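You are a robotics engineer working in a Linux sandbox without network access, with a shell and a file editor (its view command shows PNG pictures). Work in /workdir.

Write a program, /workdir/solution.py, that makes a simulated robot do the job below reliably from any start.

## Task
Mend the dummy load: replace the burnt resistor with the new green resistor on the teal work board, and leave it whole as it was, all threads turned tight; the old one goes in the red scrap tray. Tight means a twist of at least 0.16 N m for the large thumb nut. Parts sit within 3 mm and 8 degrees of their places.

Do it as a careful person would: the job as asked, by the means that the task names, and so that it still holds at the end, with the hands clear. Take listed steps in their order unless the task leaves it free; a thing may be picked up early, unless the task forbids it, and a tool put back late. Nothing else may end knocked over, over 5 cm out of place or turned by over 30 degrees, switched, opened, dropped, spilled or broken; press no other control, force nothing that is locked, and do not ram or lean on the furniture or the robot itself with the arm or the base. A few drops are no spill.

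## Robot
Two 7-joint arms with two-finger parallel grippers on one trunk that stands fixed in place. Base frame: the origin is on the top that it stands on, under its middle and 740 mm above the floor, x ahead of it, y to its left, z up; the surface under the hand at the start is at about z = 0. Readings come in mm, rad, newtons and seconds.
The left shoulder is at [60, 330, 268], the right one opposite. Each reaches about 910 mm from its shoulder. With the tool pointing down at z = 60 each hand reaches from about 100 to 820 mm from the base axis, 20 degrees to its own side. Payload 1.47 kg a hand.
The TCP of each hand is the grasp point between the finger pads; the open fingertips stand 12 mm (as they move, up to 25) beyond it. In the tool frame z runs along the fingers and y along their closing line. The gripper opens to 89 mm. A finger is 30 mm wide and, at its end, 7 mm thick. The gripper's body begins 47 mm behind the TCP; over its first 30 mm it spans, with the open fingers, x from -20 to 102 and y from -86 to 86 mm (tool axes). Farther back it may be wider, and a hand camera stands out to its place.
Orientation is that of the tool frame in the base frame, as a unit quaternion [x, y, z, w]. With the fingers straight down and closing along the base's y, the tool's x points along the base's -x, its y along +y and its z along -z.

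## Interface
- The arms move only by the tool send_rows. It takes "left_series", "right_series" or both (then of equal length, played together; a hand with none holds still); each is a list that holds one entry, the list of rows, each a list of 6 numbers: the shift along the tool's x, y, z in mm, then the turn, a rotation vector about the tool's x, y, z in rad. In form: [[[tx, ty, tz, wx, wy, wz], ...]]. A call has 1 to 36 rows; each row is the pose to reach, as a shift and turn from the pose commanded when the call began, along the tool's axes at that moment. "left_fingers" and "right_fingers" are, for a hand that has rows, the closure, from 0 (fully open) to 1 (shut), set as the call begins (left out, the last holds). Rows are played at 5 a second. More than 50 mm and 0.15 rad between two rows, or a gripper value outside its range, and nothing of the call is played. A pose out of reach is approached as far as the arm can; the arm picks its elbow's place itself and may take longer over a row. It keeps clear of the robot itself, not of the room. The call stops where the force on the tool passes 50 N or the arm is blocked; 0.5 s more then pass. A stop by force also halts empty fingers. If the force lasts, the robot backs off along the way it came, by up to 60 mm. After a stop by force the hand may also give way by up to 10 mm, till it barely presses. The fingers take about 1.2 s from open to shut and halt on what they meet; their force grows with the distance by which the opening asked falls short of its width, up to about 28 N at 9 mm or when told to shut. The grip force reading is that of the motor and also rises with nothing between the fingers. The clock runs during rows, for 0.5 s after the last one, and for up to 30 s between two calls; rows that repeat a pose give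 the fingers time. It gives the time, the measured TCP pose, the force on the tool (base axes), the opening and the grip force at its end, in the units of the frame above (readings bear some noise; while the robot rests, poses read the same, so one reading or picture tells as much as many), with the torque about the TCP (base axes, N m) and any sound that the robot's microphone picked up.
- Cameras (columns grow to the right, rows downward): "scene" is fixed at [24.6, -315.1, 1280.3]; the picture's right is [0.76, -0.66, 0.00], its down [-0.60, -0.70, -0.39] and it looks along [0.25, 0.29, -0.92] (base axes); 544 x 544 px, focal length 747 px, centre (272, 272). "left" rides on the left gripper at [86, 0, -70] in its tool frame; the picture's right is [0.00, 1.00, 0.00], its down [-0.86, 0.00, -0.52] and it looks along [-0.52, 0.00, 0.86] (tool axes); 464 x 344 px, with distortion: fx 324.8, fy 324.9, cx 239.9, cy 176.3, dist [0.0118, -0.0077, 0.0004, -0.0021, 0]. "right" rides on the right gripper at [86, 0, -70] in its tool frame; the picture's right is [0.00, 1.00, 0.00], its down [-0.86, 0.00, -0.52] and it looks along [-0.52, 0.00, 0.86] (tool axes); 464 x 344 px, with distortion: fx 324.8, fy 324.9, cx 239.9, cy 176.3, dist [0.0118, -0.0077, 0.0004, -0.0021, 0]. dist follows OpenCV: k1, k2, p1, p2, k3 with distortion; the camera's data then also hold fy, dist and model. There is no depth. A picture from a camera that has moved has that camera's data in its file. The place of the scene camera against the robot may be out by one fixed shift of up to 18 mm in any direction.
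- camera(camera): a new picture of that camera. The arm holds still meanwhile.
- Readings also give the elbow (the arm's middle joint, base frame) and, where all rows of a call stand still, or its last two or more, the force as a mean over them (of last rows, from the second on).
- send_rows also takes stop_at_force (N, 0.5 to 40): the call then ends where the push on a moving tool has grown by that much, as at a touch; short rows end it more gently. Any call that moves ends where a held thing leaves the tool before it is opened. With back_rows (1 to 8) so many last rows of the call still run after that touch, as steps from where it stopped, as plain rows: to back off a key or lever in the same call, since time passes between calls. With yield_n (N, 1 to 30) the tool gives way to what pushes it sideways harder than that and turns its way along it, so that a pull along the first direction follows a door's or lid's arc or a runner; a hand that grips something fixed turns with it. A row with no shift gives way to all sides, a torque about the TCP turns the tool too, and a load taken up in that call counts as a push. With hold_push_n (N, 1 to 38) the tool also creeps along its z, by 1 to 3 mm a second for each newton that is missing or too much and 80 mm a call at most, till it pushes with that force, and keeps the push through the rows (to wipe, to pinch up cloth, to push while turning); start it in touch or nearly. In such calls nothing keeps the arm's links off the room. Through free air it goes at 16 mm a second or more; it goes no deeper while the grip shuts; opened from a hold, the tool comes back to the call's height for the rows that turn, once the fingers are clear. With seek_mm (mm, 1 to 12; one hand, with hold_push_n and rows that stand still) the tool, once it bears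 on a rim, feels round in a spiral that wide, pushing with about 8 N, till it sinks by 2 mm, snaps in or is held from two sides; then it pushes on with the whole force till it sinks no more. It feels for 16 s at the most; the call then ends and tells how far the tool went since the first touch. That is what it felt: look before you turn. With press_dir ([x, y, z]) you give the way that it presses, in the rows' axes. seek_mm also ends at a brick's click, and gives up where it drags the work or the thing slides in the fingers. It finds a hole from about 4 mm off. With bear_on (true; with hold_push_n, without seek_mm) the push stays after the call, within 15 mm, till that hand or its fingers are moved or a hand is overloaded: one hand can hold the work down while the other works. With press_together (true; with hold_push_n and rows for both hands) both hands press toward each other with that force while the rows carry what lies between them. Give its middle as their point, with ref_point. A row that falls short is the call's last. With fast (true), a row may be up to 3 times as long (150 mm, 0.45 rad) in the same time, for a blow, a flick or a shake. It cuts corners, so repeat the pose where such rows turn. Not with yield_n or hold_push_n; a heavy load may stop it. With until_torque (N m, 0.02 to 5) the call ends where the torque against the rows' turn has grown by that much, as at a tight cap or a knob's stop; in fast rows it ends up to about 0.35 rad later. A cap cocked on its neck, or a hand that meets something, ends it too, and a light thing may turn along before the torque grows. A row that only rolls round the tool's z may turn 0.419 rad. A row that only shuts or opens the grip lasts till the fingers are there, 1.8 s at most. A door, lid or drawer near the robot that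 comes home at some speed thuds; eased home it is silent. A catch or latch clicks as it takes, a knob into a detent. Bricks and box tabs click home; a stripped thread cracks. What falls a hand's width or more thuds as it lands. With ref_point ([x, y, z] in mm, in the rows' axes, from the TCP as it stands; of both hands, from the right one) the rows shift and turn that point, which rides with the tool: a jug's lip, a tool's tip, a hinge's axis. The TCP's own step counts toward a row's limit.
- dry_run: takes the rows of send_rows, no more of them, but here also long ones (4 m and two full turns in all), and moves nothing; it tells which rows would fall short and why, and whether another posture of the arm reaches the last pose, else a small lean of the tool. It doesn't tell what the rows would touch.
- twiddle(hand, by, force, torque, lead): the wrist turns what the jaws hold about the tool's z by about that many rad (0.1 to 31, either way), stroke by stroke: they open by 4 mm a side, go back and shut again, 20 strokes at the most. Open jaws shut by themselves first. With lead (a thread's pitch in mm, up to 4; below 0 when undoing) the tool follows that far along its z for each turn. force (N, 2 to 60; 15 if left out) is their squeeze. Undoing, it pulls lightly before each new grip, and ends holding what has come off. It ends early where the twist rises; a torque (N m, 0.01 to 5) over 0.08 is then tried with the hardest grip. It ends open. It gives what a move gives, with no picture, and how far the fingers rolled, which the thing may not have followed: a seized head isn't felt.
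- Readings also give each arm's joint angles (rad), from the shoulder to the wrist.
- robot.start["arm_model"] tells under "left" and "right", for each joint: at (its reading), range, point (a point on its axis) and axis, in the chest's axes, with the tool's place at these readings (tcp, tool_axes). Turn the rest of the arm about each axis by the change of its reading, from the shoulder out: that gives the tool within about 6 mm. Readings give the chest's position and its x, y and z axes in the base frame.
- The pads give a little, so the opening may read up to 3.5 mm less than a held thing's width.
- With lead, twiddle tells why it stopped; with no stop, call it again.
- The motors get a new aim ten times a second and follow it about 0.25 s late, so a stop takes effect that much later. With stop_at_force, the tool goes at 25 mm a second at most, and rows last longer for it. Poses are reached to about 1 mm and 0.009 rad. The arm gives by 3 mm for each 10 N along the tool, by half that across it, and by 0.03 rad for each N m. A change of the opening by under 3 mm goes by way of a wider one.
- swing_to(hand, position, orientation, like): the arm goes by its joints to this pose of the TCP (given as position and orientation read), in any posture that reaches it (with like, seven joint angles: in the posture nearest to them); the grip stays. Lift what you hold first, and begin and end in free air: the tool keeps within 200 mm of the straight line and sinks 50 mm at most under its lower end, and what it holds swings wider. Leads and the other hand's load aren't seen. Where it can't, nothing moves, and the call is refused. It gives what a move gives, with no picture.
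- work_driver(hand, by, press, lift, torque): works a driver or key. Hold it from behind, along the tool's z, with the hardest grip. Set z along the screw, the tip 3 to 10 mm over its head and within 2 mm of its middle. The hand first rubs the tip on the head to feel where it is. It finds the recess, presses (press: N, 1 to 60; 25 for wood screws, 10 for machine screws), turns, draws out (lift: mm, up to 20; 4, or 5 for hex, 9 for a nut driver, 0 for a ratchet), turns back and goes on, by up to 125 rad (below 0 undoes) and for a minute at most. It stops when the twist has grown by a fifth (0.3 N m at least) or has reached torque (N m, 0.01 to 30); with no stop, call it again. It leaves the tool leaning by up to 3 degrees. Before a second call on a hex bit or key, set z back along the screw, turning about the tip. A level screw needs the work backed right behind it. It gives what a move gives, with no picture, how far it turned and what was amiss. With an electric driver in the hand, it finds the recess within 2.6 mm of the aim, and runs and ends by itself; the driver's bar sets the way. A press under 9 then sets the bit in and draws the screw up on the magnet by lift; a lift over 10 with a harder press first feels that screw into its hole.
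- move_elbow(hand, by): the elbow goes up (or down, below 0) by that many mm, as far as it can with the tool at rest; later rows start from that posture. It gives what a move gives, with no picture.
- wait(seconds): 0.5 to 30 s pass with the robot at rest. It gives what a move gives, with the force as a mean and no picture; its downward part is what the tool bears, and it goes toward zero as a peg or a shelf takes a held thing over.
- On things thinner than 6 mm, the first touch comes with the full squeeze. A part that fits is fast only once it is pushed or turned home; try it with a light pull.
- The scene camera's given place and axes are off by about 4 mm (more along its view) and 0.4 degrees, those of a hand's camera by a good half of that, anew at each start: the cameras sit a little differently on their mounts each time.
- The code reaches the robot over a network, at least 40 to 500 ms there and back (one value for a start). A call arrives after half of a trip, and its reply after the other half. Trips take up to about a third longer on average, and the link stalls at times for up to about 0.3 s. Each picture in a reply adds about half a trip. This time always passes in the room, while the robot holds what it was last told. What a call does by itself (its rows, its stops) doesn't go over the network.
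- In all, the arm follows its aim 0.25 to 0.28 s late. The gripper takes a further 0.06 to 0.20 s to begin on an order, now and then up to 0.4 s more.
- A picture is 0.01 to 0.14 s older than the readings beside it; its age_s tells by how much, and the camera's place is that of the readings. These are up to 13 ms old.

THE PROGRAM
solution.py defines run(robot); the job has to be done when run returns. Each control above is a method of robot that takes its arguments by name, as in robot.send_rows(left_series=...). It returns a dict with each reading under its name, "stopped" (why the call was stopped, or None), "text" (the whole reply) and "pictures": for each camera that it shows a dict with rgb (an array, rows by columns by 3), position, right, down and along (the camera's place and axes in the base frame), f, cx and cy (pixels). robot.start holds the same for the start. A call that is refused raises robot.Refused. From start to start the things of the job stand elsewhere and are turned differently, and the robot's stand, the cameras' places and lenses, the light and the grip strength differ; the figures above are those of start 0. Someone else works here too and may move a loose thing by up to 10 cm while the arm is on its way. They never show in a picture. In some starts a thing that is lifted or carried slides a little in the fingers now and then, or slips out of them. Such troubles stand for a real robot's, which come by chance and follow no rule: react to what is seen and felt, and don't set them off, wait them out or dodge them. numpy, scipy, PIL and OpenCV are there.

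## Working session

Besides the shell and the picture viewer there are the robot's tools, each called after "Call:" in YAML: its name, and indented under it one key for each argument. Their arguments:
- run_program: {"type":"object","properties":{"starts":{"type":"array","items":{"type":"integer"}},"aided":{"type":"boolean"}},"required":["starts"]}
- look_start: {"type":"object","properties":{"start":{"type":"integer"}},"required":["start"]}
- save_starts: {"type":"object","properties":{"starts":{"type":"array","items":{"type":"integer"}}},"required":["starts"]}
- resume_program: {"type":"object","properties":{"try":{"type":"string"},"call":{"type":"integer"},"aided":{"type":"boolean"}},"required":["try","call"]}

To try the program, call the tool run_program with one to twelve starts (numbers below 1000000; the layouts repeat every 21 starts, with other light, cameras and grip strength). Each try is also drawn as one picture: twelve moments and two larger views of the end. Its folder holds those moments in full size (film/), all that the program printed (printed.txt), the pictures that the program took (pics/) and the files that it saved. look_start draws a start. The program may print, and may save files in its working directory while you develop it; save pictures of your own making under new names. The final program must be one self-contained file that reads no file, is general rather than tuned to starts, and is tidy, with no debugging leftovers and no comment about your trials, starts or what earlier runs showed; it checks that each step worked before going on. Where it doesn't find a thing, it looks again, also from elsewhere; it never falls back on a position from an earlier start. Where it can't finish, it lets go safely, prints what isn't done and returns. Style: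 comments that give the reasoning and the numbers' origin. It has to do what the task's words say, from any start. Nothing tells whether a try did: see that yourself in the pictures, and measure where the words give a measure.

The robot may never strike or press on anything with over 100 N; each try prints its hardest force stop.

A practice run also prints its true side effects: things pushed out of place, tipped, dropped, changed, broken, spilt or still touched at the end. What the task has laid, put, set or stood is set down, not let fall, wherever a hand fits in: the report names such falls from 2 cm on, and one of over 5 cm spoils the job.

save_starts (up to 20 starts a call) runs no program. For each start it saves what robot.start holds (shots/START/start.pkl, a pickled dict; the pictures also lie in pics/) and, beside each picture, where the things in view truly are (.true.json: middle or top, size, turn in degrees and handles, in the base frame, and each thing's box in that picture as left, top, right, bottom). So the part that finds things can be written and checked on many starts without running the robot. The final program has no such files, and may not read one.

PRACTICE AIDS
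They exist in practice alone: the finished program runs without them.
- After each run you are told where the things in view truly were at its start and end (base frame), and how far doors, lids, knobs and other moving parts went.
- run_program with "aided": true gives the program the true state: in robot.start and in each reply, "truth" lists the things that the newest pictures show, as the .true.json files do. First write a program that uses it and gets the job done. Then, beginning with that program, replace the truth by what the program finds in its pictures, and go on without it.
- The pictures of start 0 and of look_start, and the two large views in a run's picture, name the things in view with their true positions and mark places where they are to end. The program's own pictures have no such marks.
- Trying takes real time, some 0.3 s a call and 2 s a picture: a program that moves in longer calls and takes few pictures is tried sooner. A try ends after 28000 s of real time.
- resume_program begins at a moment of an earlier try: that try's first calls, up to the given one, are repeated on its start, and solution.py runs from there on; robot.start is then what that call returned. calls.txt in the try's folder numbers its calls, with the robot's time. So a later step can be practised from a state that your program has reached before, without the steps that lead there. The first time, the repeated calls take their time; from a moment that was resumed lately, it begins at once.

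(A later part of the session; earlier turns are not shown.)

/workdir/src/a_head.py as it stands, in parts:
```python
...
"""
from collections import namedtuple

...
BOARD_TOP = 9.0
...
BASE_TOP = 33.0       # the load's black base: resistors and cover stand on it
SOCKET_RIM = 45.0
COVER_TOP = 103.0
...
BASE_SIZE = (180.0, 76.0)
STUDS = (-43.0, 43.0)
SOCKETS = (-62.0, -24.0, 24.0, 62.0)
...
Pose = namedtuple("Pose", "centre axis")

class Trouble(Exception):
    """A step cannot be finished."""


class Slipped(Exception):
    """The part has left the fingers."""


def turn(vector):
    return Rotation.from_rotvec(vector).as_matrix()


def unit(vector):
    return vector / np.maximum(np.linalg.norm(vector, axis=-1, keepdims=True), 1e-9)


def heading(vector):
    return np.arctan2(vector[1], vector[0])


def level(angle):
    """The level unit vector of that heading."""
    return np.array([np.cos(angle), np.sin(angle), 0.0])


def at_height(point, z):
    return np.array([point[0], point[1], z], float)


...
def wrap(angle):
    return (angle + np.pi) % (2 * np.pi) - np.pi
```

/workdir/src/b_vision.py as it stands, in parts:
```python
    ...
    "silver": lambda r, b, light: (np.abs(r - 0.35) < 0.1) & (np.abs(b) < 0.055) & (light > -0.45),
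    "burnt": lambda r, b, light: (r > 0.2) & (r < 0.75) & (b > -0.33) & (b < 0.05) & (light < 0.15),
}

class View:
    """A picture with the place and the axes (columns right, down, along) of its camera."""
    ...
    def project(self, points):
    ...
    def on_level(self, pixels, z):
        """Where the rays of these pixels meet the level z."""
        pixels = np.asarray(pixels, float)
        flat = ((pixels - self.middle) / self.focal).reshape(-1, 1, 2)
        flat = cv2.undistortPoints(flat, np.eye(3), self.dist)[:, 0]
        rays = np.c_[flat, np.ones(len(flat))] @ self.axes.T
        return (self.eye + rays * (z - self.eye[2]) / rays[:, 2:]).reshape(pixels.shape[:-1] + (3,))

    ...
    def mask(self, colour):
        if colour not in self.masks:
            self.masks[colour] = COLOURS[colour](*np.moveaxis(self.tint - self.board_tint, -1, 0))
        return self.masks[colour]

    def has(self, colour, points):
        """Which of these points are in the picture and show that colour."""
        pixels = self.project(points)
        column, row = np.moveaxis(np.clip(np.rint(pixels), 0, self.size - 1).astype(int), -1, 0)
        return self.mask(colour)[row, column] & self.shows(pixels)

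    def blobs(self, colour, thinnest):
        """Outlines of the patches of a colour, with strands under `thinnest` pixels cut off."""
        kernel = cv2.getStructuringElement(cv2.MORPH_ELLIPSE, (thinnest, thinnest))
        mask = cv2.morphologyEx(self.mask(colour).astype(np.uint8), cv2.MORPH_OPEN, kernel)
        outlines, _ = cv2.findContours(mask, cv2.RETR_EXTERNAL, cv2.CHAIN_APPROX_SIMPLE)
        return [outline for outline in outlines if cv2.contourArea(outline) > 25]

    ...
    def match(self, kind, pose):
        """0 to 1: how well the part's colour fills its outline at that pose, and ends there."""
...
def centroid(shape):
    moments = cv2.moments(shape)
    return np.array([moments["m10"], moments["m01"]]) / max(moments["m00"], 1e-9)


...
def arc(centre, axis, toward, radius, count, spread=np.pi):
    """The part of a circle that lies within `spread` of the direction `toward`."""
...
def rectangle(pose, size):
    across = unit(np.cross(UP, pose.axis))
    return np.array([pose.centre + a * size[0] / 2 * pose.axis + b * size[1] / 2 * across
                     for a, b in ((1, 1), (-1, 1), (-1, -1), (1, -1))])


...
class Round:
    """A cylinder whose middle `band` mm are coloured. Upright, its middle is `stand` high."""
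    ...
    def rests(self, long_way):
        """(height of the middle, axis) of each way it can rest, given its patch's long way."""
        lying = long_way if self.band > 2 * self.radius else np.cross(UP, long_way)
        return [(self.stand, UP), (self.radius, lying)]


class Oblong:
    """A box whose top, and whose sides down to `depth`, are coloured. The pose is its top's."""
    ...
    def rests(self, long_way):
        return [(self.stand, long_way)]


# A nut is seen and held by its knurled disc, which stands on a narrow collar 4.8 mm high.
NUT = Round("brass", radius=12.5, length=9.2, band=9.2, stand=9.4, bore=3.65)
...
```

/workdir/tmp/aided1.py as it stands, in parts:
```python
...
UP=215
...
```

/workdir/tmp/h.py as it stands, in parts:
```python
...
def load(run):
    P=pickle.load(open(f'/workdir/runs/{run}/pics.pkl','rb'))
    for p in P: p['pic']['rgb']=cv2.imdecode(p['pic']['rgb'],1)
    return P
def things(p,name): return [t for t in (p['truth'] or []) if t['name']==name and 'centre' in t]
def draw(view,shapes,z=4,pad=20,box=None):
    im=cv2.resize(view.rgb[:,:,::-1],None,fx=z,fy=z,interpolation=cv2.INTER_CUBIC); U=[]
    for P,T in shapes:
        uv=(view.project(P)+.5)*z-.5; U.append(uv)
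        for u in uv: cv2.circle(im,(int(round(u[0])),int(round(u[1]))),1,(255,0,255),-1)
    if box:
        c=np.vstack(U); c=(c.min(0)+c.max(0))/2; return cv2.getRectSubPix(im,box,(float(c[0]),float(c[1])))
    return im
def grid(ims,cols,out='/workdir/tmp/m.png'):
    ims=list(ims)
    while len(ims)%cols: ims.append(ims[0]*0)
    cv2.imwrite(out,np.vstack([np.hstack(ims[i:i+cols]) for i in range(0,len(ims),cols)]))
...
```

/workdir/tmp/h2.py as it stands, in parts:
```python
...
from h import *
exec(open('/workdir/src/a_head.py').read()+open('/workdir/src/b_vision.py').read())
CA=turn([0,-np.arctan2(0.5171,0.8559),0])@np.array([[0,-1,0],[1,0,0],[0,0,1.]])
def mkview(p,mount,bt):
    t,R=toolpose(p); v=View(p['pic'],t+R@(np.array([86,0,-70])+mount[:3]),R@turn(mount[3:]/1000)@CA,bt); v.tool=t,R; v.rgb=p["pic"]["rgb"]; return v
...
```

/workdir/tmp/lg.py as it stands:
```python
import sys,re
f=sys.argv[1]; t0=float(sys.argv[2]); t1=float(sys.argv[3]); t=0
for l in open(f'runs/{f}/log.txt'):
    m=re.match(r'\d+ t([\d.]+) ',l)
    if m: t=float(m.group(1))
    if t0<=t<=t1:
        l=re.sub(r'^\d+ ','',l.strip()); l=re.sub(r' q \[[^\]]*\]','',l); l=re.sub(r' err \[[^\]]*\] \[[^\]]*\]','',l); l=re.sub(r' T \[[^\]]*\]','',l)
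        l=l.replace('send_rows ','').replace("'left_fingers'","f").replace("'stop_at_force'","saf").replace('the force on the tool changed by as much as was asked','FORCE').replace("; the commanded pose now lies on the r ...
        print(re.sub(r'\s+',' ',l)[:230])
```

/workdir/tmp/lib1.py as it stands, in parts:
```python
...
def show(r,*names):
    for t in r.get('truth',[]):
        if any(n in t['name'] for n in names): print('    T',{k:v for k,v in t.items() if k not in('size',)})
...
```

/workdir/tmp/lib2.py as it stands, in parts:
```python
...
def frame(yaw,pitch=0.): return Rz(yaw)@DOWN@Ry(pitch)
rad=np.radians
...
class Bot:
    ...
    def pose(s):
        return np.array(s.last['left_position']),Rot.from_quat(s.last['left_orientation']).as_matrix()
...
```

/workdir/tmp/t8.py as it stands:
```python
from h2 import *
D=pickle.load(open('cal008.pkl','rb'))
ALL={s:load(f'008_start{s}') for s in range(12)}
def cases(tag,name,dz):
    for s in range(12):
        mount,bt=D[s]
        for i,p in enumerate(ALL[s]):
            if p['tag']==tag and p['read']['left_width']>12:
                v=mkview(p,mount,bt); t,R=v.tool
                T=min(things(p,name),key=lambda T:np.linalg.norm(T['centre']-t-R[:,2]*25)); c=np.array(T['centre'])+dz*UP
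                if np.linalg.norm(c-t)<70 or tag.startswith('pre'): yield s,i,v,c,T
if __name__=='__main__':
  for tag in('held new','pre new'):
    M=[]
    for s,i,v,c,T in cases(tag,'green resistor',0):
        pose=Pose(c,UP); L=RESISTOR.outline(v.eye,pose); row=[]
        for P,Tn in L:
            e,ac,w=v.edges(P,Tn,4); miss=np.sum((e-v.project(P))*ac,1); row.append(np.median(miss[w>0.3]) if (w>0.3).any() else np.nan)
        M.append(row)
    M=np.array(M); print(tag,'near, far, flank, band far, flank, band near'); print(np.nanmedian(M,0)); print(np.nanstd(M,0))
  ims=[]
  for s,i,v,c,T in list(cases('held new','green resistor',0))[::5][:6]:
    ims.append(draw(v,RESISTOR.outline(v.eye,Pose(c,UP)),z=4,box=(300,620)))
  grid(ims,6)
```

```bash
cd /workdir/tmp; cat > t16.py <<'EOF'
from t8 import *
COLOURS['black']=lambda r,b,light:(np.abs(r-0.36)<0.08)&(np.abs(b)<0.07)&(light<-0.2)
class OpenLoad(Oblong):
    rings=((12,13),(64,9.5))
    def circles(self,pose):
        return [[arc(pose.centre+o*pose.axis+h*UP,UP,pose.axis,r,24) for h,r in self.rings] for o in SOCKETS]
    def layers(self,eye,pose):
        return super().layers(eye,pose)+[(0,np.vstack([c[0] for c in cs])) for cs in self.circles(pose)]
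    def outline(self,eye,pose): return sum(self.circles(pose),[])
K=OpenLoad('black',BASE_SIZE,24.,24.)
def go(tag,k,show=None):
    E=[]
    for s in range(12):
        mount,bt=D[s]; P=ALL[s]
        c=np.array(things(P[2],'vented cover')[0]['centre'],float); load=Pose(at_height(c,33),np.array([0,1.,0]))
        pp=[p for p in P if p['tag']==tag]
        if not pp: continue
        v=mkview(pp[k],mount,bt)
        p2,q=fit(v,K.outline,Pose(load.centre+[1.5,-1.5,0],load.axis),(4,4,0),(0,0,3))
        E.append(np.r_[v.match(K,p2),q,(p2.centre-load.centre)[:2],np.degrees(heading(p2.axis))-90])
        if show is not None and s in(0,): show.append(draw(v,K.outline(v.eye,load),z=3,box=(900,500)))
    E=np.array(E); print(tag,k,K.rings,len(E),' mean',E.mean(0),' std ',E.std(0),' min ',E.min(0)[:2],'maxabs',np.abs(E).max(0)[2:])
for rings in(((12,12.5),(64,9.5)),((12,13),(64,9.5)),((12,13.5),(64,9.5)),((64,9.5),)):
    K.rings=rings; go('open',0); go('open',1)
K.rings=((12,13),(64,9.5)); ims=[]
for tag,k in(('open',2),('empty',0),('empty',1),('mended',0),('pre burnt',0)): go(tag,k,ims)
grid(ims[:4],2)
EOF
python3 t16.py
```

```text
open 0 ((12, 12.5), (64, 9.5)) 12  mean [0.73 0.64 0.15 0.1  0.12]  std  [0.01 0.05 0.2  0.21 0.09]  min  [0.69 0.54] maxabs [0.43 0.57 0.27]
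open 1 ((12, 12.5), (64, 9.5)) 12  mean [ 0.81  0.58 -0.32  0.18 -0.03]  std  [0.01 0.06 0.18 0.24 0.09]  min  [0.8  0.45] maxabs [0.53 0.56 0.22]
open 0 ((12, 13), (64, 9.5)) 12  mean [0.74 0.83 0.19 0.15 0.08]  std  [0.01 0.03 0.22 0.19 0.08]  min  [0.69 0.75] maxabs [0.51 0.65 0.29]
open 1 ((12, 13), (64, 9.5)) 12  mean [ 0.82  0.71 -0.16  0.2   0.03]  std  [0.01 0.03 0.17 0.26 0.08]  min  [0.8  0.66] maxabs [0.44 0.6  0.15]
open 0 ((12, 13.5), (64, 9.5)) 12  mean [0.74 0.88 0.1  0.16 0.07]  std  [0.01 0.01 0.22 0.21 0.08]  min  [0.7  0.86] maxabs [0.41 0.74 0.29]
open 1 ((12, 13.5), (64, 9.5)) 12  mean [ 0.83  0.8  -0.05  0.22  0.03]  std  [0.01 0.01 0.14 0.28 0.09]  min  [0.81 0.78] maxabs [0.31 0.66 0.18]
open 0 ((64, 9.5),) 12  mean [0.6  0.99 0.06 0.14 0.07]  std  [0.01 0.02 0.21 0.19 0.08]  min  [0.56 0.93] maxabs [0.35 0.65 0.27]
open 1 ((64, 9.5),) 12  mean [ 0.73  0.95 -0.13  0.21  0.03]  std  [0.01 0.03 0.15 0.26 0.08]  min  [0.71 0.91] maxabs [0.4  0.6  0.14]
open 2 ((12, 13), (64, 9.5)) 12  mean [ 0.75  0.68  0.41 -0.03  0.1 ]  std  [0.01 0.04 0.22 0.21 0.16]  min  [0.73 0.58] maxabs [0.81 0.45 0.49]
empty 0 ((12, 13), (64, 9.5)) 12  mean [0.7  0.75 0.16 0.13 0.01]  std  [0.01 0.02 0.16 0.19 0.07]  min  [0.69 0.71] maxabs [0.53 0.5  0.14]
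empty 1 ((12, 13), (64, 9.5)) 12  mean [ 0.8   0.67 -0.17  0.07  0.06]  std  [0.01 0.06 0.18 0.25 0.11]  min  [0.78 0.55] maxabs [0.61 0.61 0.25]
mended 0 ((12, 13), (64, 9.5)) 12  mean [0.74 0.83 0.21 0.07 0.07]  std  [0.02 0.03 0.17 0.19 0.09]  min  [0.67 0.76] maxabs [0.53 0.38 0.23]
pre burnt 0 ((12, 13), (64, 9.5)) 12  mean [ 0.78  0.53  0.33 -0.08  0.28]  std  [0.01 0.03 0.21 0.16 0.21]  min  [0.77 0.48] maxabs [0.91 0.33 0.59]
```

View /workdir/tmp/m.png

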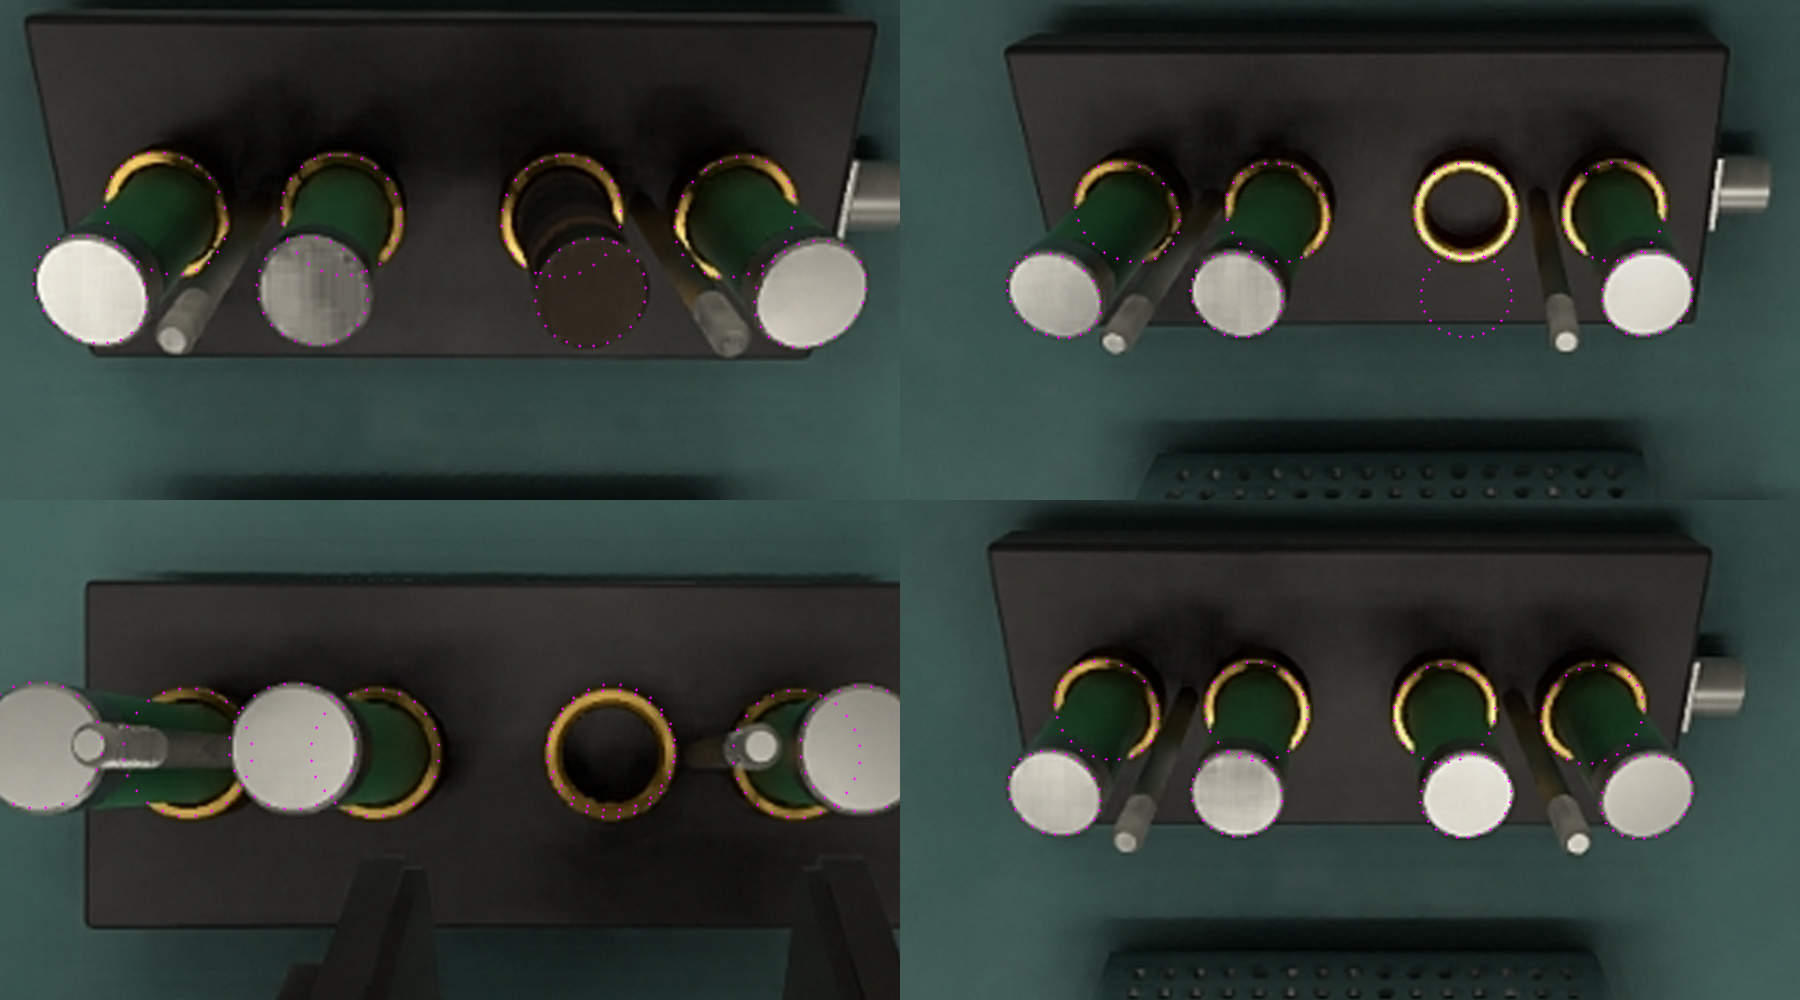

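```bash
cd /workdir/src; python3 - <<'EOF'
s=open('a_head.py').read()
s=s.replace('''class Trouble(Exception):
    """A step cannot be finished."""


class Slipped(Exception):
    """The part has left the fingers."""
''','''class Setback(Exception):
    """A part did not get where it should; another go may do it."""


class Trouble(Exception):
    """A step cannot be finished."""
''')
open('a_head.py','w').write(s)
s=open('b_vision.py').read()
s=s.replace('''    "burnt": lambda r, b, light: (r > 0.2) & (r < 0.75) & (b > -0.33) & (b < 0.05) & (light < 0.15),
''','''    "black": lambda r, b, light: (np.abs(r - 0.36) < 0.08) & (np.abs(b) < 0.07) & (light < -0.2),
    "brown": lambda r, b, light: (r > 0.41) & (r < 0.8) & (b > -0.35) & (b < -0.03) & (light < 0.15),
    "burnt": lambda r, b, light: (r > 0.2) & (r < 0.75) & (b > -0.33) & (b < 0.05) & (light < 0.15),
''')
i=s.index('# A nut is seen and held')
s=s[:i]+'''class OpenLoad(Oblong):
    """The black base, known best by its four brass sockets and the caps above them."""

    def circles(self, pose, offset):
        centre = pose.centre + offset * pose.axis
        return [arc(at_height(centre, SOCKET_RIM), UP, pose.axis, 13.5, 24),
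                arc(centre + RESISTOR.length * UP, UP, pose.axis, RESISTOR.radius, 24)]

    def layers(self, eye, pose):
        hidden = [(0, np.vstack([points for points, _ in self.circles(pose, offset)])) for offset in SOCKETS]
        return super().layers(eye, pose) + hidden

    def outline(self, eye, pose):
        return [circle for offset in SOCKETS for circle in self.circles(pose, offset)]


# A nut is seen and held by its knurled disc, which stands on a narrow collar 4.8 mm high.
NUT = Round("brass", radius=12.5, length=9.2, band=9.2, stand=9.4, bore=3.65)
RESISTOR = Round("green", radius=9.5, length=64.0, band=46.0, stand=32.0)
BURNT = Round("burnt", radius=9.5, length=64.0, band=64.0, stand=32.0)
COVER = Oblong("silver", size=(164.0, 46.0), stand=70.0, holes=STUDS)  # its sides only mirror the board
TRAY = Oblong("red", size=(110.0, 84.0), stand=26.0, depth=26.0)
SHUT_LOAD = Oblong("silver", COVER.size, stand=COVER_TOP - BOARD_TOP)
OPEN_LOAD = OpenLoad("black", BASE_SIZE, stand=BASE_TOP - BOARD_TOP, depth=BASE_TOP - BOARD_TOP)


def sightings(view, kind, floors, may_rest=lambda place, floor: True):
    """Poses that would explain the patches of the kind's colour, the best match first.

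    Each patch is tried on each of the floors (heights), in each way that the part can rest.
    """
    found = []
    for blob in view.blobs(kind.colour, kind.thinnest):
        for floor in floors:
            plan = view.on_level(blob[:, 0], floor + kind.stand)[:, :2].astype(np.float32)
            _, (length, width), angle = cv2.minAreaRect(plan)
            for height, axis in kind.rests(level(np.radians(angle + 90 * (width > length)))):
                seen = view.on_level(centroid(blob), floor + height)
                pose = Pose(seen, axis)
                if not may_rest(seen, floor):
                    continue
                # A patch's centroid is not the part's middle, least of all at the picture's
                # edge: shift the pose until its own patch has the centroid that is seen.
                for _ in range(6):
                    patch = view.patch(kind, pose)
                    if not 0.3 < cv2.contourArea(blob) / max(np.count_nonzero(patch), 1) < 1.8:
                        break
                    pose = Pose(pose.centre + seen - view.on_level(centroid(patch), seen[2]), axis)
                else:
                    found.append((view.match(kind, pose), pose))
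    return [pose for match, pose in sorted(found, key=lambda entry: -entry[0]) if match > 0.45]


class Chart:
    """The board and what stands on and round it, as heights on a grid."""

    CELL = 4.0
    LOW, TALL = 30.0, 150.0  # heights assumed for unknown things on the board and beside it

    def __init__(self, views, middle):
        self.corner = at_height(middle - [340, 460, 0], BOARD_TOP)
        rows, columns = np.mgrid[:171, :231]
        points = self.corner + self.CELL * np.dstack([rows, columns, 0 * rows])
        board, table = (np.any([view.has(colour, points) for view in views], 0) for colour in ("board", "table"))
        kernel = np.ones((4, 4), np.uint8)  # thinner strips are edges and shadows
        outlines, _ = cv2.findContours(cv2.morphologyEx(board.astype(np.uint8), cv2.MORPH_OPEN, kernel),
                                       cv2.RETR_EXTERNAL, cv2.CHAIN_APPROX_SIMPLE)
        if not outlines:
            raise Trouble("the teal board is not in sight")
        hull = cv2.convexHull(max(outlines, key=cv2.contourArea))
        self.board = cv2.fillConvexPoly(np.zeros(board.shape, np.uint8), hull, 1) > 0
        self.places = points[self.board]
        self.middle = self.places.mean(0)
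        beside = cv2.morphologyEx((~table & ~self.board).astype(np.uint8), cv2.MORPH_OPEN, kernel)
        self.clutter = np.where(self.board, self.LOW * ~board, self.TALL * beside)

    def cell(self, points):
        index = np.rint((np.asarray(points)[..., :2] - self.corner[:2]) / self.CELL).astype(int)
        return tuple(np.moveaxis(np.clip(index, 0, np.array(self.board.shape) - 1), -1, 0))

    def heights(self, blocks):
        """The clutter with known things, given as (pose, size, top), drawn in."""
        heights = self.clutter.copy()
        for pose, size, top in sorted(blocks, key=lambda block: block[2]):
            corners = np.int32(self.cell(rectangle(pose, size))).T[:, ::-1]
            heights = np.maximum(heights, cv2.fillConvexPoly(np.zeros_like(heights), corners, top))
        return heights

    def room(self, blocked, box, places, yaws):
        """Room (below 0: overlap) round a box (back, front, half width) at each yaw and place."""
        clear, inside = (cv2.distanceTransform(mask.astype(np.uint8), cv2.DIST_L2, 5) for mask in (~blocked, blocked))
        distance = (clear - inside) * self.CELL
        back, front, side = box
        x, y = np.meshgrid(*(np.linspace(a, b, int((b - a) / 10) + 2) for a, b in ((back, front), (-side, side))))
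        spread = np.c_[x.ravel(), y.ravel(), np.zeros(x.size)]
        return np.array([distance[self.cell(places[:, None] + spread @ turn(yaw * UP).T)].min(1) for yaw in yaws])
'''
open('b_vision.py','w').write(s)
EOF
cat > c_arm.py <<'EOF'


# ---------------------------------------------------------------------------------------------
# The arm. Yaw is the heading of the tool's x, the camera's side; at pitch 0 it points down.
# ---------------------------------------------------------------------------------------------

SHOULDER = np.array([60.0, 330.0, 268.0])
FULL_OPENING = 89.0
TRAVEL = 215.0      # the empty hand moves about at this height, well over the studs
WRIST_SWING = 2.35  # the last joint turns 3.05 each way; the rest is left for the elbow's play

# The hand camera in the tool frame, as the robot's description gives it.
CAMERA_PLACE = np.array([86.0, 0.0, -70.0])
CAMERA_TILT = np.arctan2(0.5171, 0.8559)
CAMERA_AXES = turn([0, -CAMERA_TILT, 0]) @ np.array([[0, -1, 0], [1, 0, 0], [0, 0, 1]])


def tool_axes(yaw, pitch=0.0):
    return turn(yaw * UP) @ np.diag([1.0, -1.0, -1.0]) @ turn([0, pitch, 0])


def outward(place):
    """The yaw at which the wrist is in the middle of its range over that place."""
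    return heading(place - SHOULDER)


def within_wrist(yaw, place):
    """Of the yaws that give this heading, the one that the wrist can reach there."""
    return outward(place) + wrap(yaw - outward(place))


def park_right_arm(robot):
    """Stand the right arm up at its own side, out of the way of the left one and the cameras."""
    angles = [0.8, 0.1, -0.75, 0.9, 0.0, 1.7, -2.5]
    model = robot.start["arm_model"]["right"]
    axes, shift = np.eye(3), np.array(robot.start["chest position"], float)
    for axis, point, now, then in zip(model["axis"], model["point"], model["at"], angles):
        joint = turn(unit(np.array(axis)) * (then - now))
        axes, shift = axes @ joint, shift + axes @ (point - joint @ point)
    orientation = Rotation.from_matrix(axes @ np.array(model["tool_axes"]).T).as_quat()
    robot.swing_to(hand="right", position=(axes @ model["tcp"] + shift).tolist(),
                   orientation=orientation.tolist(), like=angles)


class Arm:
    """The left arm and its camera.

    Rows count from the pose last commanded, and each move lands about 0.6 mm off it at random.
    So that pose is tracked here; taking it from the readings would add these errors up.
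    """

    def __init__(self, robot):
        self.robot, self.reading = robot, robot.start
        self.held_width = None       # the opening on the part in hand, if there is one
        self.mount = np.zeros(6)     # the camera's shift (mm) and turn (rad) from its given place
        self.board_tint = None
        self.resync()

    def measured(self):
        return (np.array(self.reading["left_position"]),
                Rotation.from_quat(self.reading["left_orientation"]).as_matrix())

    def resync(self):
        """After most stops the robot's aim is wherever the tool got to."""
        self.position, axes = self.measured()
        rough = outward(self.position) + self.reading["left_joint angles"][6]
        self.yaw = rough + wrap(heading(axes[:, 1]) + np.pi / 2 - rough)
        self.pitch = np.arctan2(axes[2, 0], -axes[2, 2])
        self.adrift = True  # any sideways lean of that aim goes untracked

    def swing(self, position, yaw, pitch, like):
        orientation = Rotation.from_matrix(tool_axes(yaw, pitch)).as_quat()
        self.reading = self.robot.swing_to(hand="left", position=position.tolist(),
                                           orientation=orientation.tolist(), like=[float(a) for a in like])
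        self.position, self.yaw, self.pitch, self.adrift = position, yaw, pitch, False

    def get_ready(self):
        """Go to a posture, elbow up and wrist centred, from which rows reach the whole board."""
        place = SHOULDER + [300, -200, 80]
        self.swing(place, outward(place), 0.0, [-outward(place), -0.3, 0, 2.2, 0, 1.3, 0])

    def play(self, rows, position, yaw, pitch, **options):
        """Send rows that end at that pose. Returns whether a touch or a twist stopped them."""
        self.reading = self.robot.send_rows(left_series=[np.asarray(rows, float).tolist()], **options)
        stopped, reached = self.reading["stopped"], self.measured()[0]
        if stopped and "row's line" in stopped:
            way = position - self.position
            share = np.clip((reached - self.position) @ way / max(way @ way, 1e-6), 0, 1)
            self.position = self.position + share * way
        elif stopped or np.linalg.norm(reached - position) > 8:
            self.resync()
        else:
            self.position, self.yaw, self.pitch = position, yaw, pitch
        expected = stopped and ("row's line" in stopped or "until_torque" in options)
        if stopped and not expected:
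            self.reading = self.robot.wait(seconds=1.0)  # let emptied fingers close before judging
        if self.held_width and self.reading["left_width"] < self.held_width - 5:
            self.held_width = None
            raise Setback("it slipped out of the fingers")
        if stopped and not expected:
            raise Setback(stopped)
        return bool(stopped)

    def move(self, position=None, yaw=None, pitch=None, step=None, guard=None):
        """Go straight to a pose, `step` mm a row. Returns whether `guard` newtons stopped it."""
        start = np.r_[self.position, self.yaw, self.pitch]
        goal = np.r_[self.position if position is None else position,
                     self.yaw if yaw is None else yaw, self.pitch if pitch is None else pitch]
        way = goal - start
        length, angle = np.linalg.norm(way[:3]), np.linalg.norm(way[3:])
        step = step or (30 if self.held_width else 45)
        count = int(max(1, np.ceil(length / step), np.ceil(angle / 0.14)))
        if count > 33 or angle > 3:  # too many rows for one call, or a turn that is ambiguous
            middle = start + way / 2
            return (self.move(middle[:3], *middle[3:], step, guard)
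                    or self.move(goal[:3], *goal[3:], step, guard))
        easing = [1 - 0.25 / count] if length / count > 15 else []
        back = tool_axes(self.yaw, self.pitch).T
        rows = []
        for share in [*np.arange(1, count) / count, *easing, 1, 1]:
            rotation = Rotation.from_matrix(back @ tool_axes(*(start + share * way)[3:]))
            rows.append(np.r_[back @ way[:3] * share, rotation.as_rotvec()])
        return self.play(rows, goal[:3], *goal[3:], **({"stop_at_force": guard} if guard else {}))

    def roll(self, angle, rise=0.0, **options):
        """Turn the upright tool anticlockwise as seen from above, and rise meanwhile."""
        count = int(abs(angle) / 0.4) + 1
        rows = np.outer(np.arange(1, count + 1) / count, [0, 0, -rise, 0, 0, -angle])
        return self.play(rows, self.position + rise * UP, self.yaw + angle, 0.0, **options)

    def travel(self, position, yaw, pitch=0.0):
        """Rise first, and then go across."""
        if self.position[2] < min(position[2], TRAVEL) - 1:
            self.move(at_height(self.position, min(position[2], TRAVEL)))
        if self.adrift:  # a swing to the same pose makes the aim known again
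            with contextlib.suppress(self.robot.Refused):
                self.swing(self.position, self.yaw, self.pitch, self.reading["left_joint angles"])
        self.move(position, yaw, pitch)

    def open(self, width):
        self.held_width = None
        self.play([np.zeros(6)], self.position, self.yaw, self.pitch, left_fingers=1 - width / FULL_OPENING)

    def shut_on(self, width):
        """Grip something that wide; the pads may give by 3.5 mm."""
        self.play([np.zeros(6)], self.position, self.yaw, self.pitch, left_fingers=1.0)
        if not width - 4.5 < self.reading["left_width"] < width + 2:
            self.open(width + 16)
            raise Setback("the fingers did not shut on it")
        self.held_width = self.reading["left_width"]

    def twiddle(self, **options):
        self.reading = self.robot.twiddle(hand="left", **options)
        self.resync()
        return self.reading["stopped"] or ""

    def camera_pose(self, position, axes):
        """From the tool's pose: the place that comes with a picture is 2 mm out in the base frame."""
        return position + axes @ (CAMERA_PLACE + self.mount[:3]), axes @ turn(self.mount[3:]) @ CAMERA_AXES

    def look(self):
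        picture = self.robot.camera(camera="left")["pictures"]["left"]
        view = View(picture, *self.camera_pose(*self.measured()), self.board_tint)
        view.tool = self.measured()
        return view

    def look_down(self, eye, yaw=0.0):
        """A picture from that place, with the camera pointing straight down."""
        self.travel(eye - tool_axes(yaw, CAMERA_TILT) @ CAMERA_PLACE, yaw, CAMERA_TILT)
        return self.look()

    def calibrate(self, marks, spots):
        """Find the camera's true mount from (view, number, pixel) sightings of fixed spots.

        The spots' heights are known; their rough places are refined with it and returned.
        """
        def misses(x):
            self.mount = x[:6]
            spots[:, :2] = x[6:].reshape(-1, 2)
            for view, _, _ in marks:
                view.eye, view.axes = self.camera_pose(*view.tool)
            seen = [view.project(spots[number]) - pixel for view, number, pixel in marks]
            # Outlines are good to 0.3 px; the mount is given to about 2.5 mm and 0.005 rad.
            return np.r_[np.ravel(seen) / 0.3, x[:3] / 2.5, x[3:6] / 0.005]

        start = np.r_[np.zeros(6), spots[:, :2].ravel()]
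        misses(least_squares(misses, start, x_scale="jac", loss="soft_l1", f_scale=3).x)
        return spots
EOF
sed -i 's/^from collections import namedtuple/import contextlib\nfrom collections import namedtuple/' a_head.py; grep -n "until_torque" /workdir/runs/008_start0/log.txt | grep -i "torque against\|twist\|grown" | head -3 | cut -c1-600; grep -h "twiddle" /workdir/runs/008_start0/log.txt | cut -c1-700
```

```text
817 t445.4 twiddle {'hand': 'left', 'by': 6, 'torque': 0.32, 'lead': 1} p [364.6  43.  128.5] err [0. 0. 0.] [ 2. -2. -0.] yaw 171 F [-0.6, 0.0, -0.9] T [0.02, -0.02, -0.02] w 39.1 0.0 q [ 0.38 -0.03  0.37  2.38  0.01  0.79  0.6 ] HELD [ 0.4 -0.  18.5] tilt 0 at [365.0, 43.0, 110.0] ['fingers rolled: 0.367', 'strokes: 2', 'stopped: the twist at the wrist rose to the torque asked for']
965 t559.3 twiddle {'hand': 'left', 'by': 6, 'torque': 0.32, 'lead': 1} p [364.1 129.  128.5] err [0. 0. 0.] [-1.  2.  0.] yaw 213 F [0.2, 0.2, -0.8] T [0.01, 0.0, 0.0] w 39.2 0.0 q [ 0.35 -0.2   0.23  2.57  0.07  0.78  1.11] HELD [-0.  -0.  18.5] tilt 0 at [364.0, 129.0, 110.0] ['fingers rolled: 0.768', 'strokes: 2', 'stopped: the twist at the wrist rose to the torque asked for']
```

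```bash
cd /workdir; python3 tmp/lg.py 008_start0 345 450 | cut -c1-260 | head -70; grep -h "until_torque" runs/008_start0/log.txt | tail -1 | cut -c1-900
```

```text
t345.7 {f: 1.0} p [360.8 251.5 35. ] yaw 270 F [0.1, -0.7, -1.0] w 24.2 27.9 HELD [ 0.5 0.1 19. ] tilt 0 at [361.0, 252.0, 16.0]
t347.4 p [357.6 250.3 174.7] yaw 270 F [-0.1, -0.1, -0.7] w 24.2 28.1 HELD [-0.3 0.3 18.7] tilt 0 at [358.0, 250.0, 156.0]
PIC 46 held nut
held nut [-0.27 0.32 18.7 ] 0 24.2
t349.5 p [363. 41.9 174. ] yaw 285 F [0.1, 0.0, 0.0] w 24.2 28.1 HELD [ 0.1 -0.1 19. ] tilt 0 at [363.0, 42.0, 155.0]
t350.6 p [363.4 42. 155.8] yaw 285 F [0.1, -0.8, 0.6] w 24.2 28.0 HELD [ 0.1 -0.5 18.8] tilt 0 at [363.0, 42.0, 137.0]
PIC 47 held nut
held nut [ 0.07 -0.5 18.8 ] 0 24.2
t351.7 p [364.1 42.8 151.7] yaw 285 F [0.7, 0.2, -1.4] w 24.2 27.7 HELD [ 0.2 -0.2 18.7] tilt 0 at [364.0, 43.0, 133.0]
t353.5 {saf: 3} p [364.8 42. 143.9] yaw 285 F [-0.8, 0.4, 0.0] w 24.2 28.1 HELD [-0.1 0.1 18.9] tilt 0 at [365.0, 42.0, 125.0] ["stopped in row 6 (left hand): FORCE"]
@@ nut retry [364.8 42. 143.9] [ 0.07 -0.5 18.8 ]
t354.5 p [365.2 42.4 156.3] yaw 285 F [-0.3, -0.2, -0.4] w 24.2 28.6 HELD [ 0.6 -0.2 19.3] tilt 0 at [365.0, 43.0, 137.0]
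PIC 48 held nut
held nut [ 0.59 -0.15 19.3 ] 0 24.2
t355.5 p [365.5 42. 151.9] yaw 285 F [0.0, 0.3, -0.6] w 24.2 28.2 HELD [-0.2 0.4 18.9] tilt 0 at [366.0, 42.0, 133.0]
t358.1 {saf: 3} p [364.5 42.6 134.9] yaw 285 F [0.0, 0.2, -0.1] w 24.2 27.8 HELD [ 0.5 -0.5 18.9] tilt 0 at [364.0, 43.0, 116.0] ["stopped in row 10 (left hand): FORCE"]
PIC 49 on nut
t359.0 p [364.5 42.6 134.9] yaw 285 F [0.7, -1.1, -3.4] w 24.2 28.0 HELD [ 0.5 -0.5 18.9] tilt 0 at [364.0, 43.0, 116.0]
t362.0 {'until_torque': 0.1} p [364.7 43. 134.1] yaw 16 F [-0.8, 1.2, -3.3] w 24.2 27.9 HELD [ 0.7 0.2 19.1] tilt 0 at [364.0, 43.0, 115.0]
t363.2 {f: 0.6} p [365.5 42.6 135. ] yaw 16 F [0.1, 0.8, 0.7] w 36.1 0.1 HELD [ 1.4 0.8 20. ] tilt 0 at [364.0, 43.0, 115.0]
t364.0 p [365.3 42.7 134.8] yaw 16 F [0.8, -0.4, 0.9] w 36.1 0.1 HELD [ 1.2 0.6 19.8] tilt 0 at [364.0, 43.0, 115.0]
t366.9 p [365.1 43.8 134.1] yaw 285 F [0.6, -0.4, -0.3] w 36.1 0.1 HELD [-0.5 -1.3 19.1] tilt 0 at [364.0, 43.0, 115.0]
t368.3 {f: 1.0} p [364.3 43.2 134.1] yaw 285 F [-3.4, -0.1, 0.7] w 24.0 28.1 HELD [-0.4 0.6 19.1] tilt 0 at [365.0, 43.0, 115.0]
t371.3 {'until_torque': 0.1} p [363.9 42.9 133.2] yaw 16 F [-1.7, -1.5, -0.6] w 24.0 27.9 HELD [-1.1 -0.2 19.2] tilt 0 at [365.0, 43.0, 114.0]
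t372.4 {f: 0.6} p [364.8 43.2 133.7] yaw 16 F [0.0, 0.1, -0.6] w 36.3 0.2 HELD [-0. -0.3 19.7] tilt 0 at [365.0, 43.0, 114.0]
t375.4 p [364. 43.2 134.2] yaw 285 F [0.0, -0.6, -1.2] w 36.3 0.1 HELD [-0.5 0.9 20.2] tilt 0 at [365.0, 43.0, 114.0]
t377.1 {f: 1.0} p [364.3 42.9 134.2] yaw 285 F [0.5, 0.4, 0.6] w 24.1 28.4 HELD [-0.1 0.6 20.2] tilt 0 at [365.0, 43.0, 114.0]
t380.1 {'until_torque': 0.1} p [364.5 43.1 133.2] yaw 16 F [-1.7, 0.3, 3.0] w 24.1 27.9 HELD [-0.5 -0.2 19.2] tilt 0 at [365.0, 43.0, 114.0]
t381.3 {f: 0.6} p [364.7 43. 132.2] yaw 16 F [0.1, -0.1, -0.6] w 35.9 0.0 HELD [-0.3 -0.1 18.2] tilt 0 at [365.0, 43.0, 114.0]
t384.2 p [365.4 43.6 133.2] yaw 285 F [-0.7, 0.0, 0.8] w 35.9 0.0 HELD [-0.5 -0.6 19.2] tilt 0 at [365.0, 43.0, 114.0]
t385.4 {f: 1.0} p [364.5 43.3 133.3] yaw 285 F [-2.8, -0.9, 0.8] w 23.9 27.7 HELD [-0.4 0.4 19.3] tilt 0 at [365.0, 43.0, 114.0]
t388.7 {'until_torque': 0.1} p [364.1 43. 132.3] yaw 16 F [0.0, -0.3, 0.5] w 23.9 28.0 HELD [-0.8 -0.2 19.3] tilt 0 at [365.0, 43.0, 113.0]
t389.8 {f: 0.6} p [364.1 43. 132.4] yaw 16 F [-0.2, 0.3, -0.8] w 36.1 0.1 HELD [-0.8 -0.2 19.4] tilt 0 at [365.0, 43.0, 113.0]
t392.8 p [364.3 42.3 132.2] yaw 285 F [-0.4, 0.4, -1.3] w 36.1 0.1 HELD [ 0.5 0.8 19.2] tilt 0 at [365.0, 43.0, 113.0]
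t394.1 {f: 1.0} p [364.6 43.1 132.1] yaw 285 F [-1.5, -1.2, -0.8] w 23.9 28.1 HELD [-0.2 0.3 19.1] tilt 0 at [365.0, 43.0, 113.0]
t397.1 {'until_torque': 0.1} p [364.5 42.9 131.2] yaw 16 F [0.2, -0.6, -0.5] w 23.9 27.8 HELD [-0.5 0. 19.2] tilt 0 at [365.0, 43.0, 112.0]
t398.3 {f: 0.6} p [364.5 42.9 131.2] yaw 16 F [0.1, 0.0, 0.4] w 36.1 0.1 HELD [-0.5 0. 19.2] tilt 0 at [365.0, 43.0, 112.0]
t401.4 p [365.3 42.7 132.2] yaw 285 F [0.5, -0.3, 0.3] w 36.1 0.1 HELD [ 0.4 -0.2 20.2] tilt 0 at [365.0, 43.0, 112.0]
t402.6 {f: 1.0} p [364.8 42.4 132.2] yaw 285 F [-2.0, -0.3, 0.9] w 23.7 27.6 HELD [ 0.6 0.3 20.2] tilt 0 at [365.0, 43.0, 112.0]
t405.6 {'until_torque': 0.1} p [364.9 43. 131.1] yaw 16 F [-1.5, 0.5, 2.4] w 23.7 27.7 HELD [-0. 0. 20.1] tilt 0 at [365.0, 43.0, 111.0]
t406.7 {f: 0.6} p [365. 43.2 130.2] yaw 16 F [0.5, -0.4, 1.1] w 35.7 0.0 HELD [ 0.1 -0.1 19.2] tilt 0 at [365.0, 43.0, 111.0]
t409.7 p [364.4 42.9 130.1] yaw 285 F [0.0, 0.2, 0.6] w 35.7 0.0 HELD [-0.1 0.6 19.1] tilt 0 at [365.0, 43.0, 111.0]
t411.0 {f: 1.0} p [364.6 43. 130.1] yaw 285 F [1.7, 0.0, -0.3] w 23.7 27.8 HELD [-0.1 0.4 19.1] tilt 0 at [365.0, 43.0, 111.0]
t414.0 {'until_torque': 0.1} p [364.7 43.2 129.4] yaw 16 F [0.3, 0.8, 0.6] w 23.7 27.8 HELD [-0.2 -0.3 18.4] tilt 0 at [365.0, 43.0, 111.0]
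t415.2 {f: 0.6} p [364.7 43.2 129.4] yaw 16 F [0.3, 0.6, -0.2] w 36.2 0.1 HELD [-0.2 -0.3 18.4] tilt 0 at [365.0, 43.0, 111.0]
t418.1 p [364.7 42.3 129.7] yaw 285 F [0.1, 1.0, 0.0] w 36.2 0.0 HELD [ 0.6 0.4 18.7] tilt 0 at [365.0, 43.0, 111.0]
t419.5 {f: 1.0} p [364.6 42.7 129.4] yaw 285 F [-1.9, 1.0, -0.4] w 24.4 27.6 HELD [ 0.2 0.4 18.4] tilt 0 at [365.0, 43.0, 111.0]
t422.4 {'until_torque': 0.1} p [364.7 43. 128.7] yaw 16 F [0.3, 0.2, 0.3] w 23.7 27.8 HELD [-0.2 -0. 18.7] tilt 0 at [365.0, 43.0, 110.0]
t423.6 {f: 0.6} p [364.7 43. 128.7] yaw 16 F [0.2, 0.7, -0.4] w 36.1 0.0 HELD [-0.2 -0. 18.7] tilt 0 at [365.0, 43.0, 110.0]
t426.7 p [365.3 42.5 129.5] yaw 285 F [0.2, -0.1, 0.7] w 36.1 0.0 HELD [ 0.6 -0.1 19.5] tilt 0 at [365.0, 43.0, 110.0]
t428.1 {f: 1.0} p [364.6 42.8 129.2] yaw 285 F [-2.5, -1.3, 1.2] w 24.7 27.8 HELD [ 0.1 0.5 19.2] tilt 0 at [365.0, 43.0, 110.0]
t429.0 {'until_torque': 0.1} p [364.5 42.7 129. ] yaw 272 F [0.7, 1.4, 0.0] w 24.0 27.1 HELD [ 0.2 0.5 19. ] tilt 0 at [365.0, 43.0, 110.0] ['stopped in row 2 (left hand): the torque grew by the amount asked; the commanded pose is
t430.2 {f: 0.6} p [364.6 42.7 129. ] yaw 272 F [-0.1, -0.1, -0.1] w 36.0 0.1 HELD [ 0.2 0.4 19. ] tilt 0 at [365.0, 43.0, 110.0]
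t432.7 p [364.6 42.8 129.7] yaw 200 F [0.6, -0.7, 0.0] w 36.0 0.1 HELD [ 0.4 -0. 19.7] tilt 0 at [365.0, 43.0, 110.0]
t445.4 twiddle {'hand': 'left', 'by': 6, 'torque': 0.32, 'lead': 1} p [364.6 43. 128.5] yaw 171 F [-0.6, 0.0, -0.9] w 39.1 0.0 HELD [ 0.4 -0. 18.5] tilt 0 at [365.0, 43.0, 110.0] ['fingers rolled: 0.367', 'strokes: 2', 'stopped: t
@@ screwed turns 6.02 110.0 [365.0, 43.0, 110.0] 148.0 0 0.367 the twist at the wrist rose to the torque asked for
t446.6 p [364.3 44. 173.9] yaw 171 F [-0.3, -0.1, 0.4] w 39.1 0.1 HELD [ 0.7 1. 63.9] tilt 0 at [365.0, 43.0, 110.0]
t447.7 swing_to {'hand': 'left'} p [364.2 43.3 175. ] yaw 180 F [0.2, -1.0, 0.2] w 39.1 0.0 HELD [ 0.5 0.4 65. ] tilt 0 at [365.0, 43.0, 110.0]
PIC 50 done nut
t448.9 p [364.5 42. 215. ] yaw 180 F [0.0, -0.9, 0.8] w 39.1 0.2 HELD [ 0.1 -0.8 105. ] tilt 0 at [365.0, 43.0, 110.0]
944 t541.1 send_rows {'until_torque': 0.1} p [364.  129.5 128.9] err [0. 0. 0.] [-0. -3.  0.] yaw 266 F [-1.3, 1.3, -0.3] T [0.0, -0.04, -0.16] w 24.1 27.9 q [ 0.27 -0.21  0.31  2.57  0.09  0.78  2.02] HELD [-0.5 -0.  18.9] tilt 0 at [364.0, 129.0, 110.0] ['stopped in row 3 (left hand): the torque grew by the amount asked; the commanded pose is now the measured one']
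```

```bash
cd /workdir; ls -la src; wc -l src/*; grep -n "class \|^def " src/*.py
```

```text
total 44
drwxr-xr-x 2 agent agent  4096 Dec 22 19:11 .
drwxr-xr-x 8 agent agent  4096 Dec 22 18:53 ..
-rw-r--r-- 1 agent agent  2445 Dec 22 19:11 a_head.py
-rw-r--r-- 1 agent agent 18281 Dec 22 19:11 b_vision.py
-rw-r--r-- 1 agent agent  9595 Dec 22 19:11 c_arm.py
   79 src/a_head.py
  353 src/b_vision.py
  188 src/c_arm.py
  620 total
src/a_head.py:43:class Setback(Exception):
src/a_head.py:47:class Trouble(Exception):
src/a_head.py:51:def turn(vector):
src/a_head.py:55:def unit(vector):
src/a_head.py:59:def heading(vector):
src/a_head.py:63:def level(angle):
src/a_head.py:68:def at_height(point, z):
src/a_head.py:72:def gap(a, b):
src/a_head.py:77:def wrap(angle):
src/b_vision.py:6:def tints(rgb):
src/b_vision.py:12:def teal(tint):
src/b_vision.py:33:class View:
src/b_vision.py:133:def centroid(shape):
src/b_vision.py:138:def fit(view, outline, pose, shift, tilt=(0, 0, 0), frame=np.eye(3), reaches=(8, 6, 4, 3, 2, 2)):
src/b_vision.py:176:def segment(a, b, count):
src/b_vision.py:180:def arc(centre, axis, toward, radius, count, spread=np.pi):
src/b_vision.py:189:def rectangle(pose, size):
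src/b_vision.py:195:def sides(pose, size):
src/b_vision.py:200:class Round:
src/b_vision.py:238:class Oblong:
src/b_vision.py:258:class OpenLoad(Oblong):
src/b_vision.py:284:def sightings(view, kind, floors, may_rest=lambda place, floor: True):
src/b_vision.py:311:class Chart:
src/c_arm.py:18:def tool_axes(yaw, pitch=0.0):
src/c_arm.py:22:def outward(place):
src/c_arm.py:27:def within_wrist(yaw, place):
src/c_arm.py:32:def park_right_arm(robot):
src/c_arm.py:45:class Arm:
```

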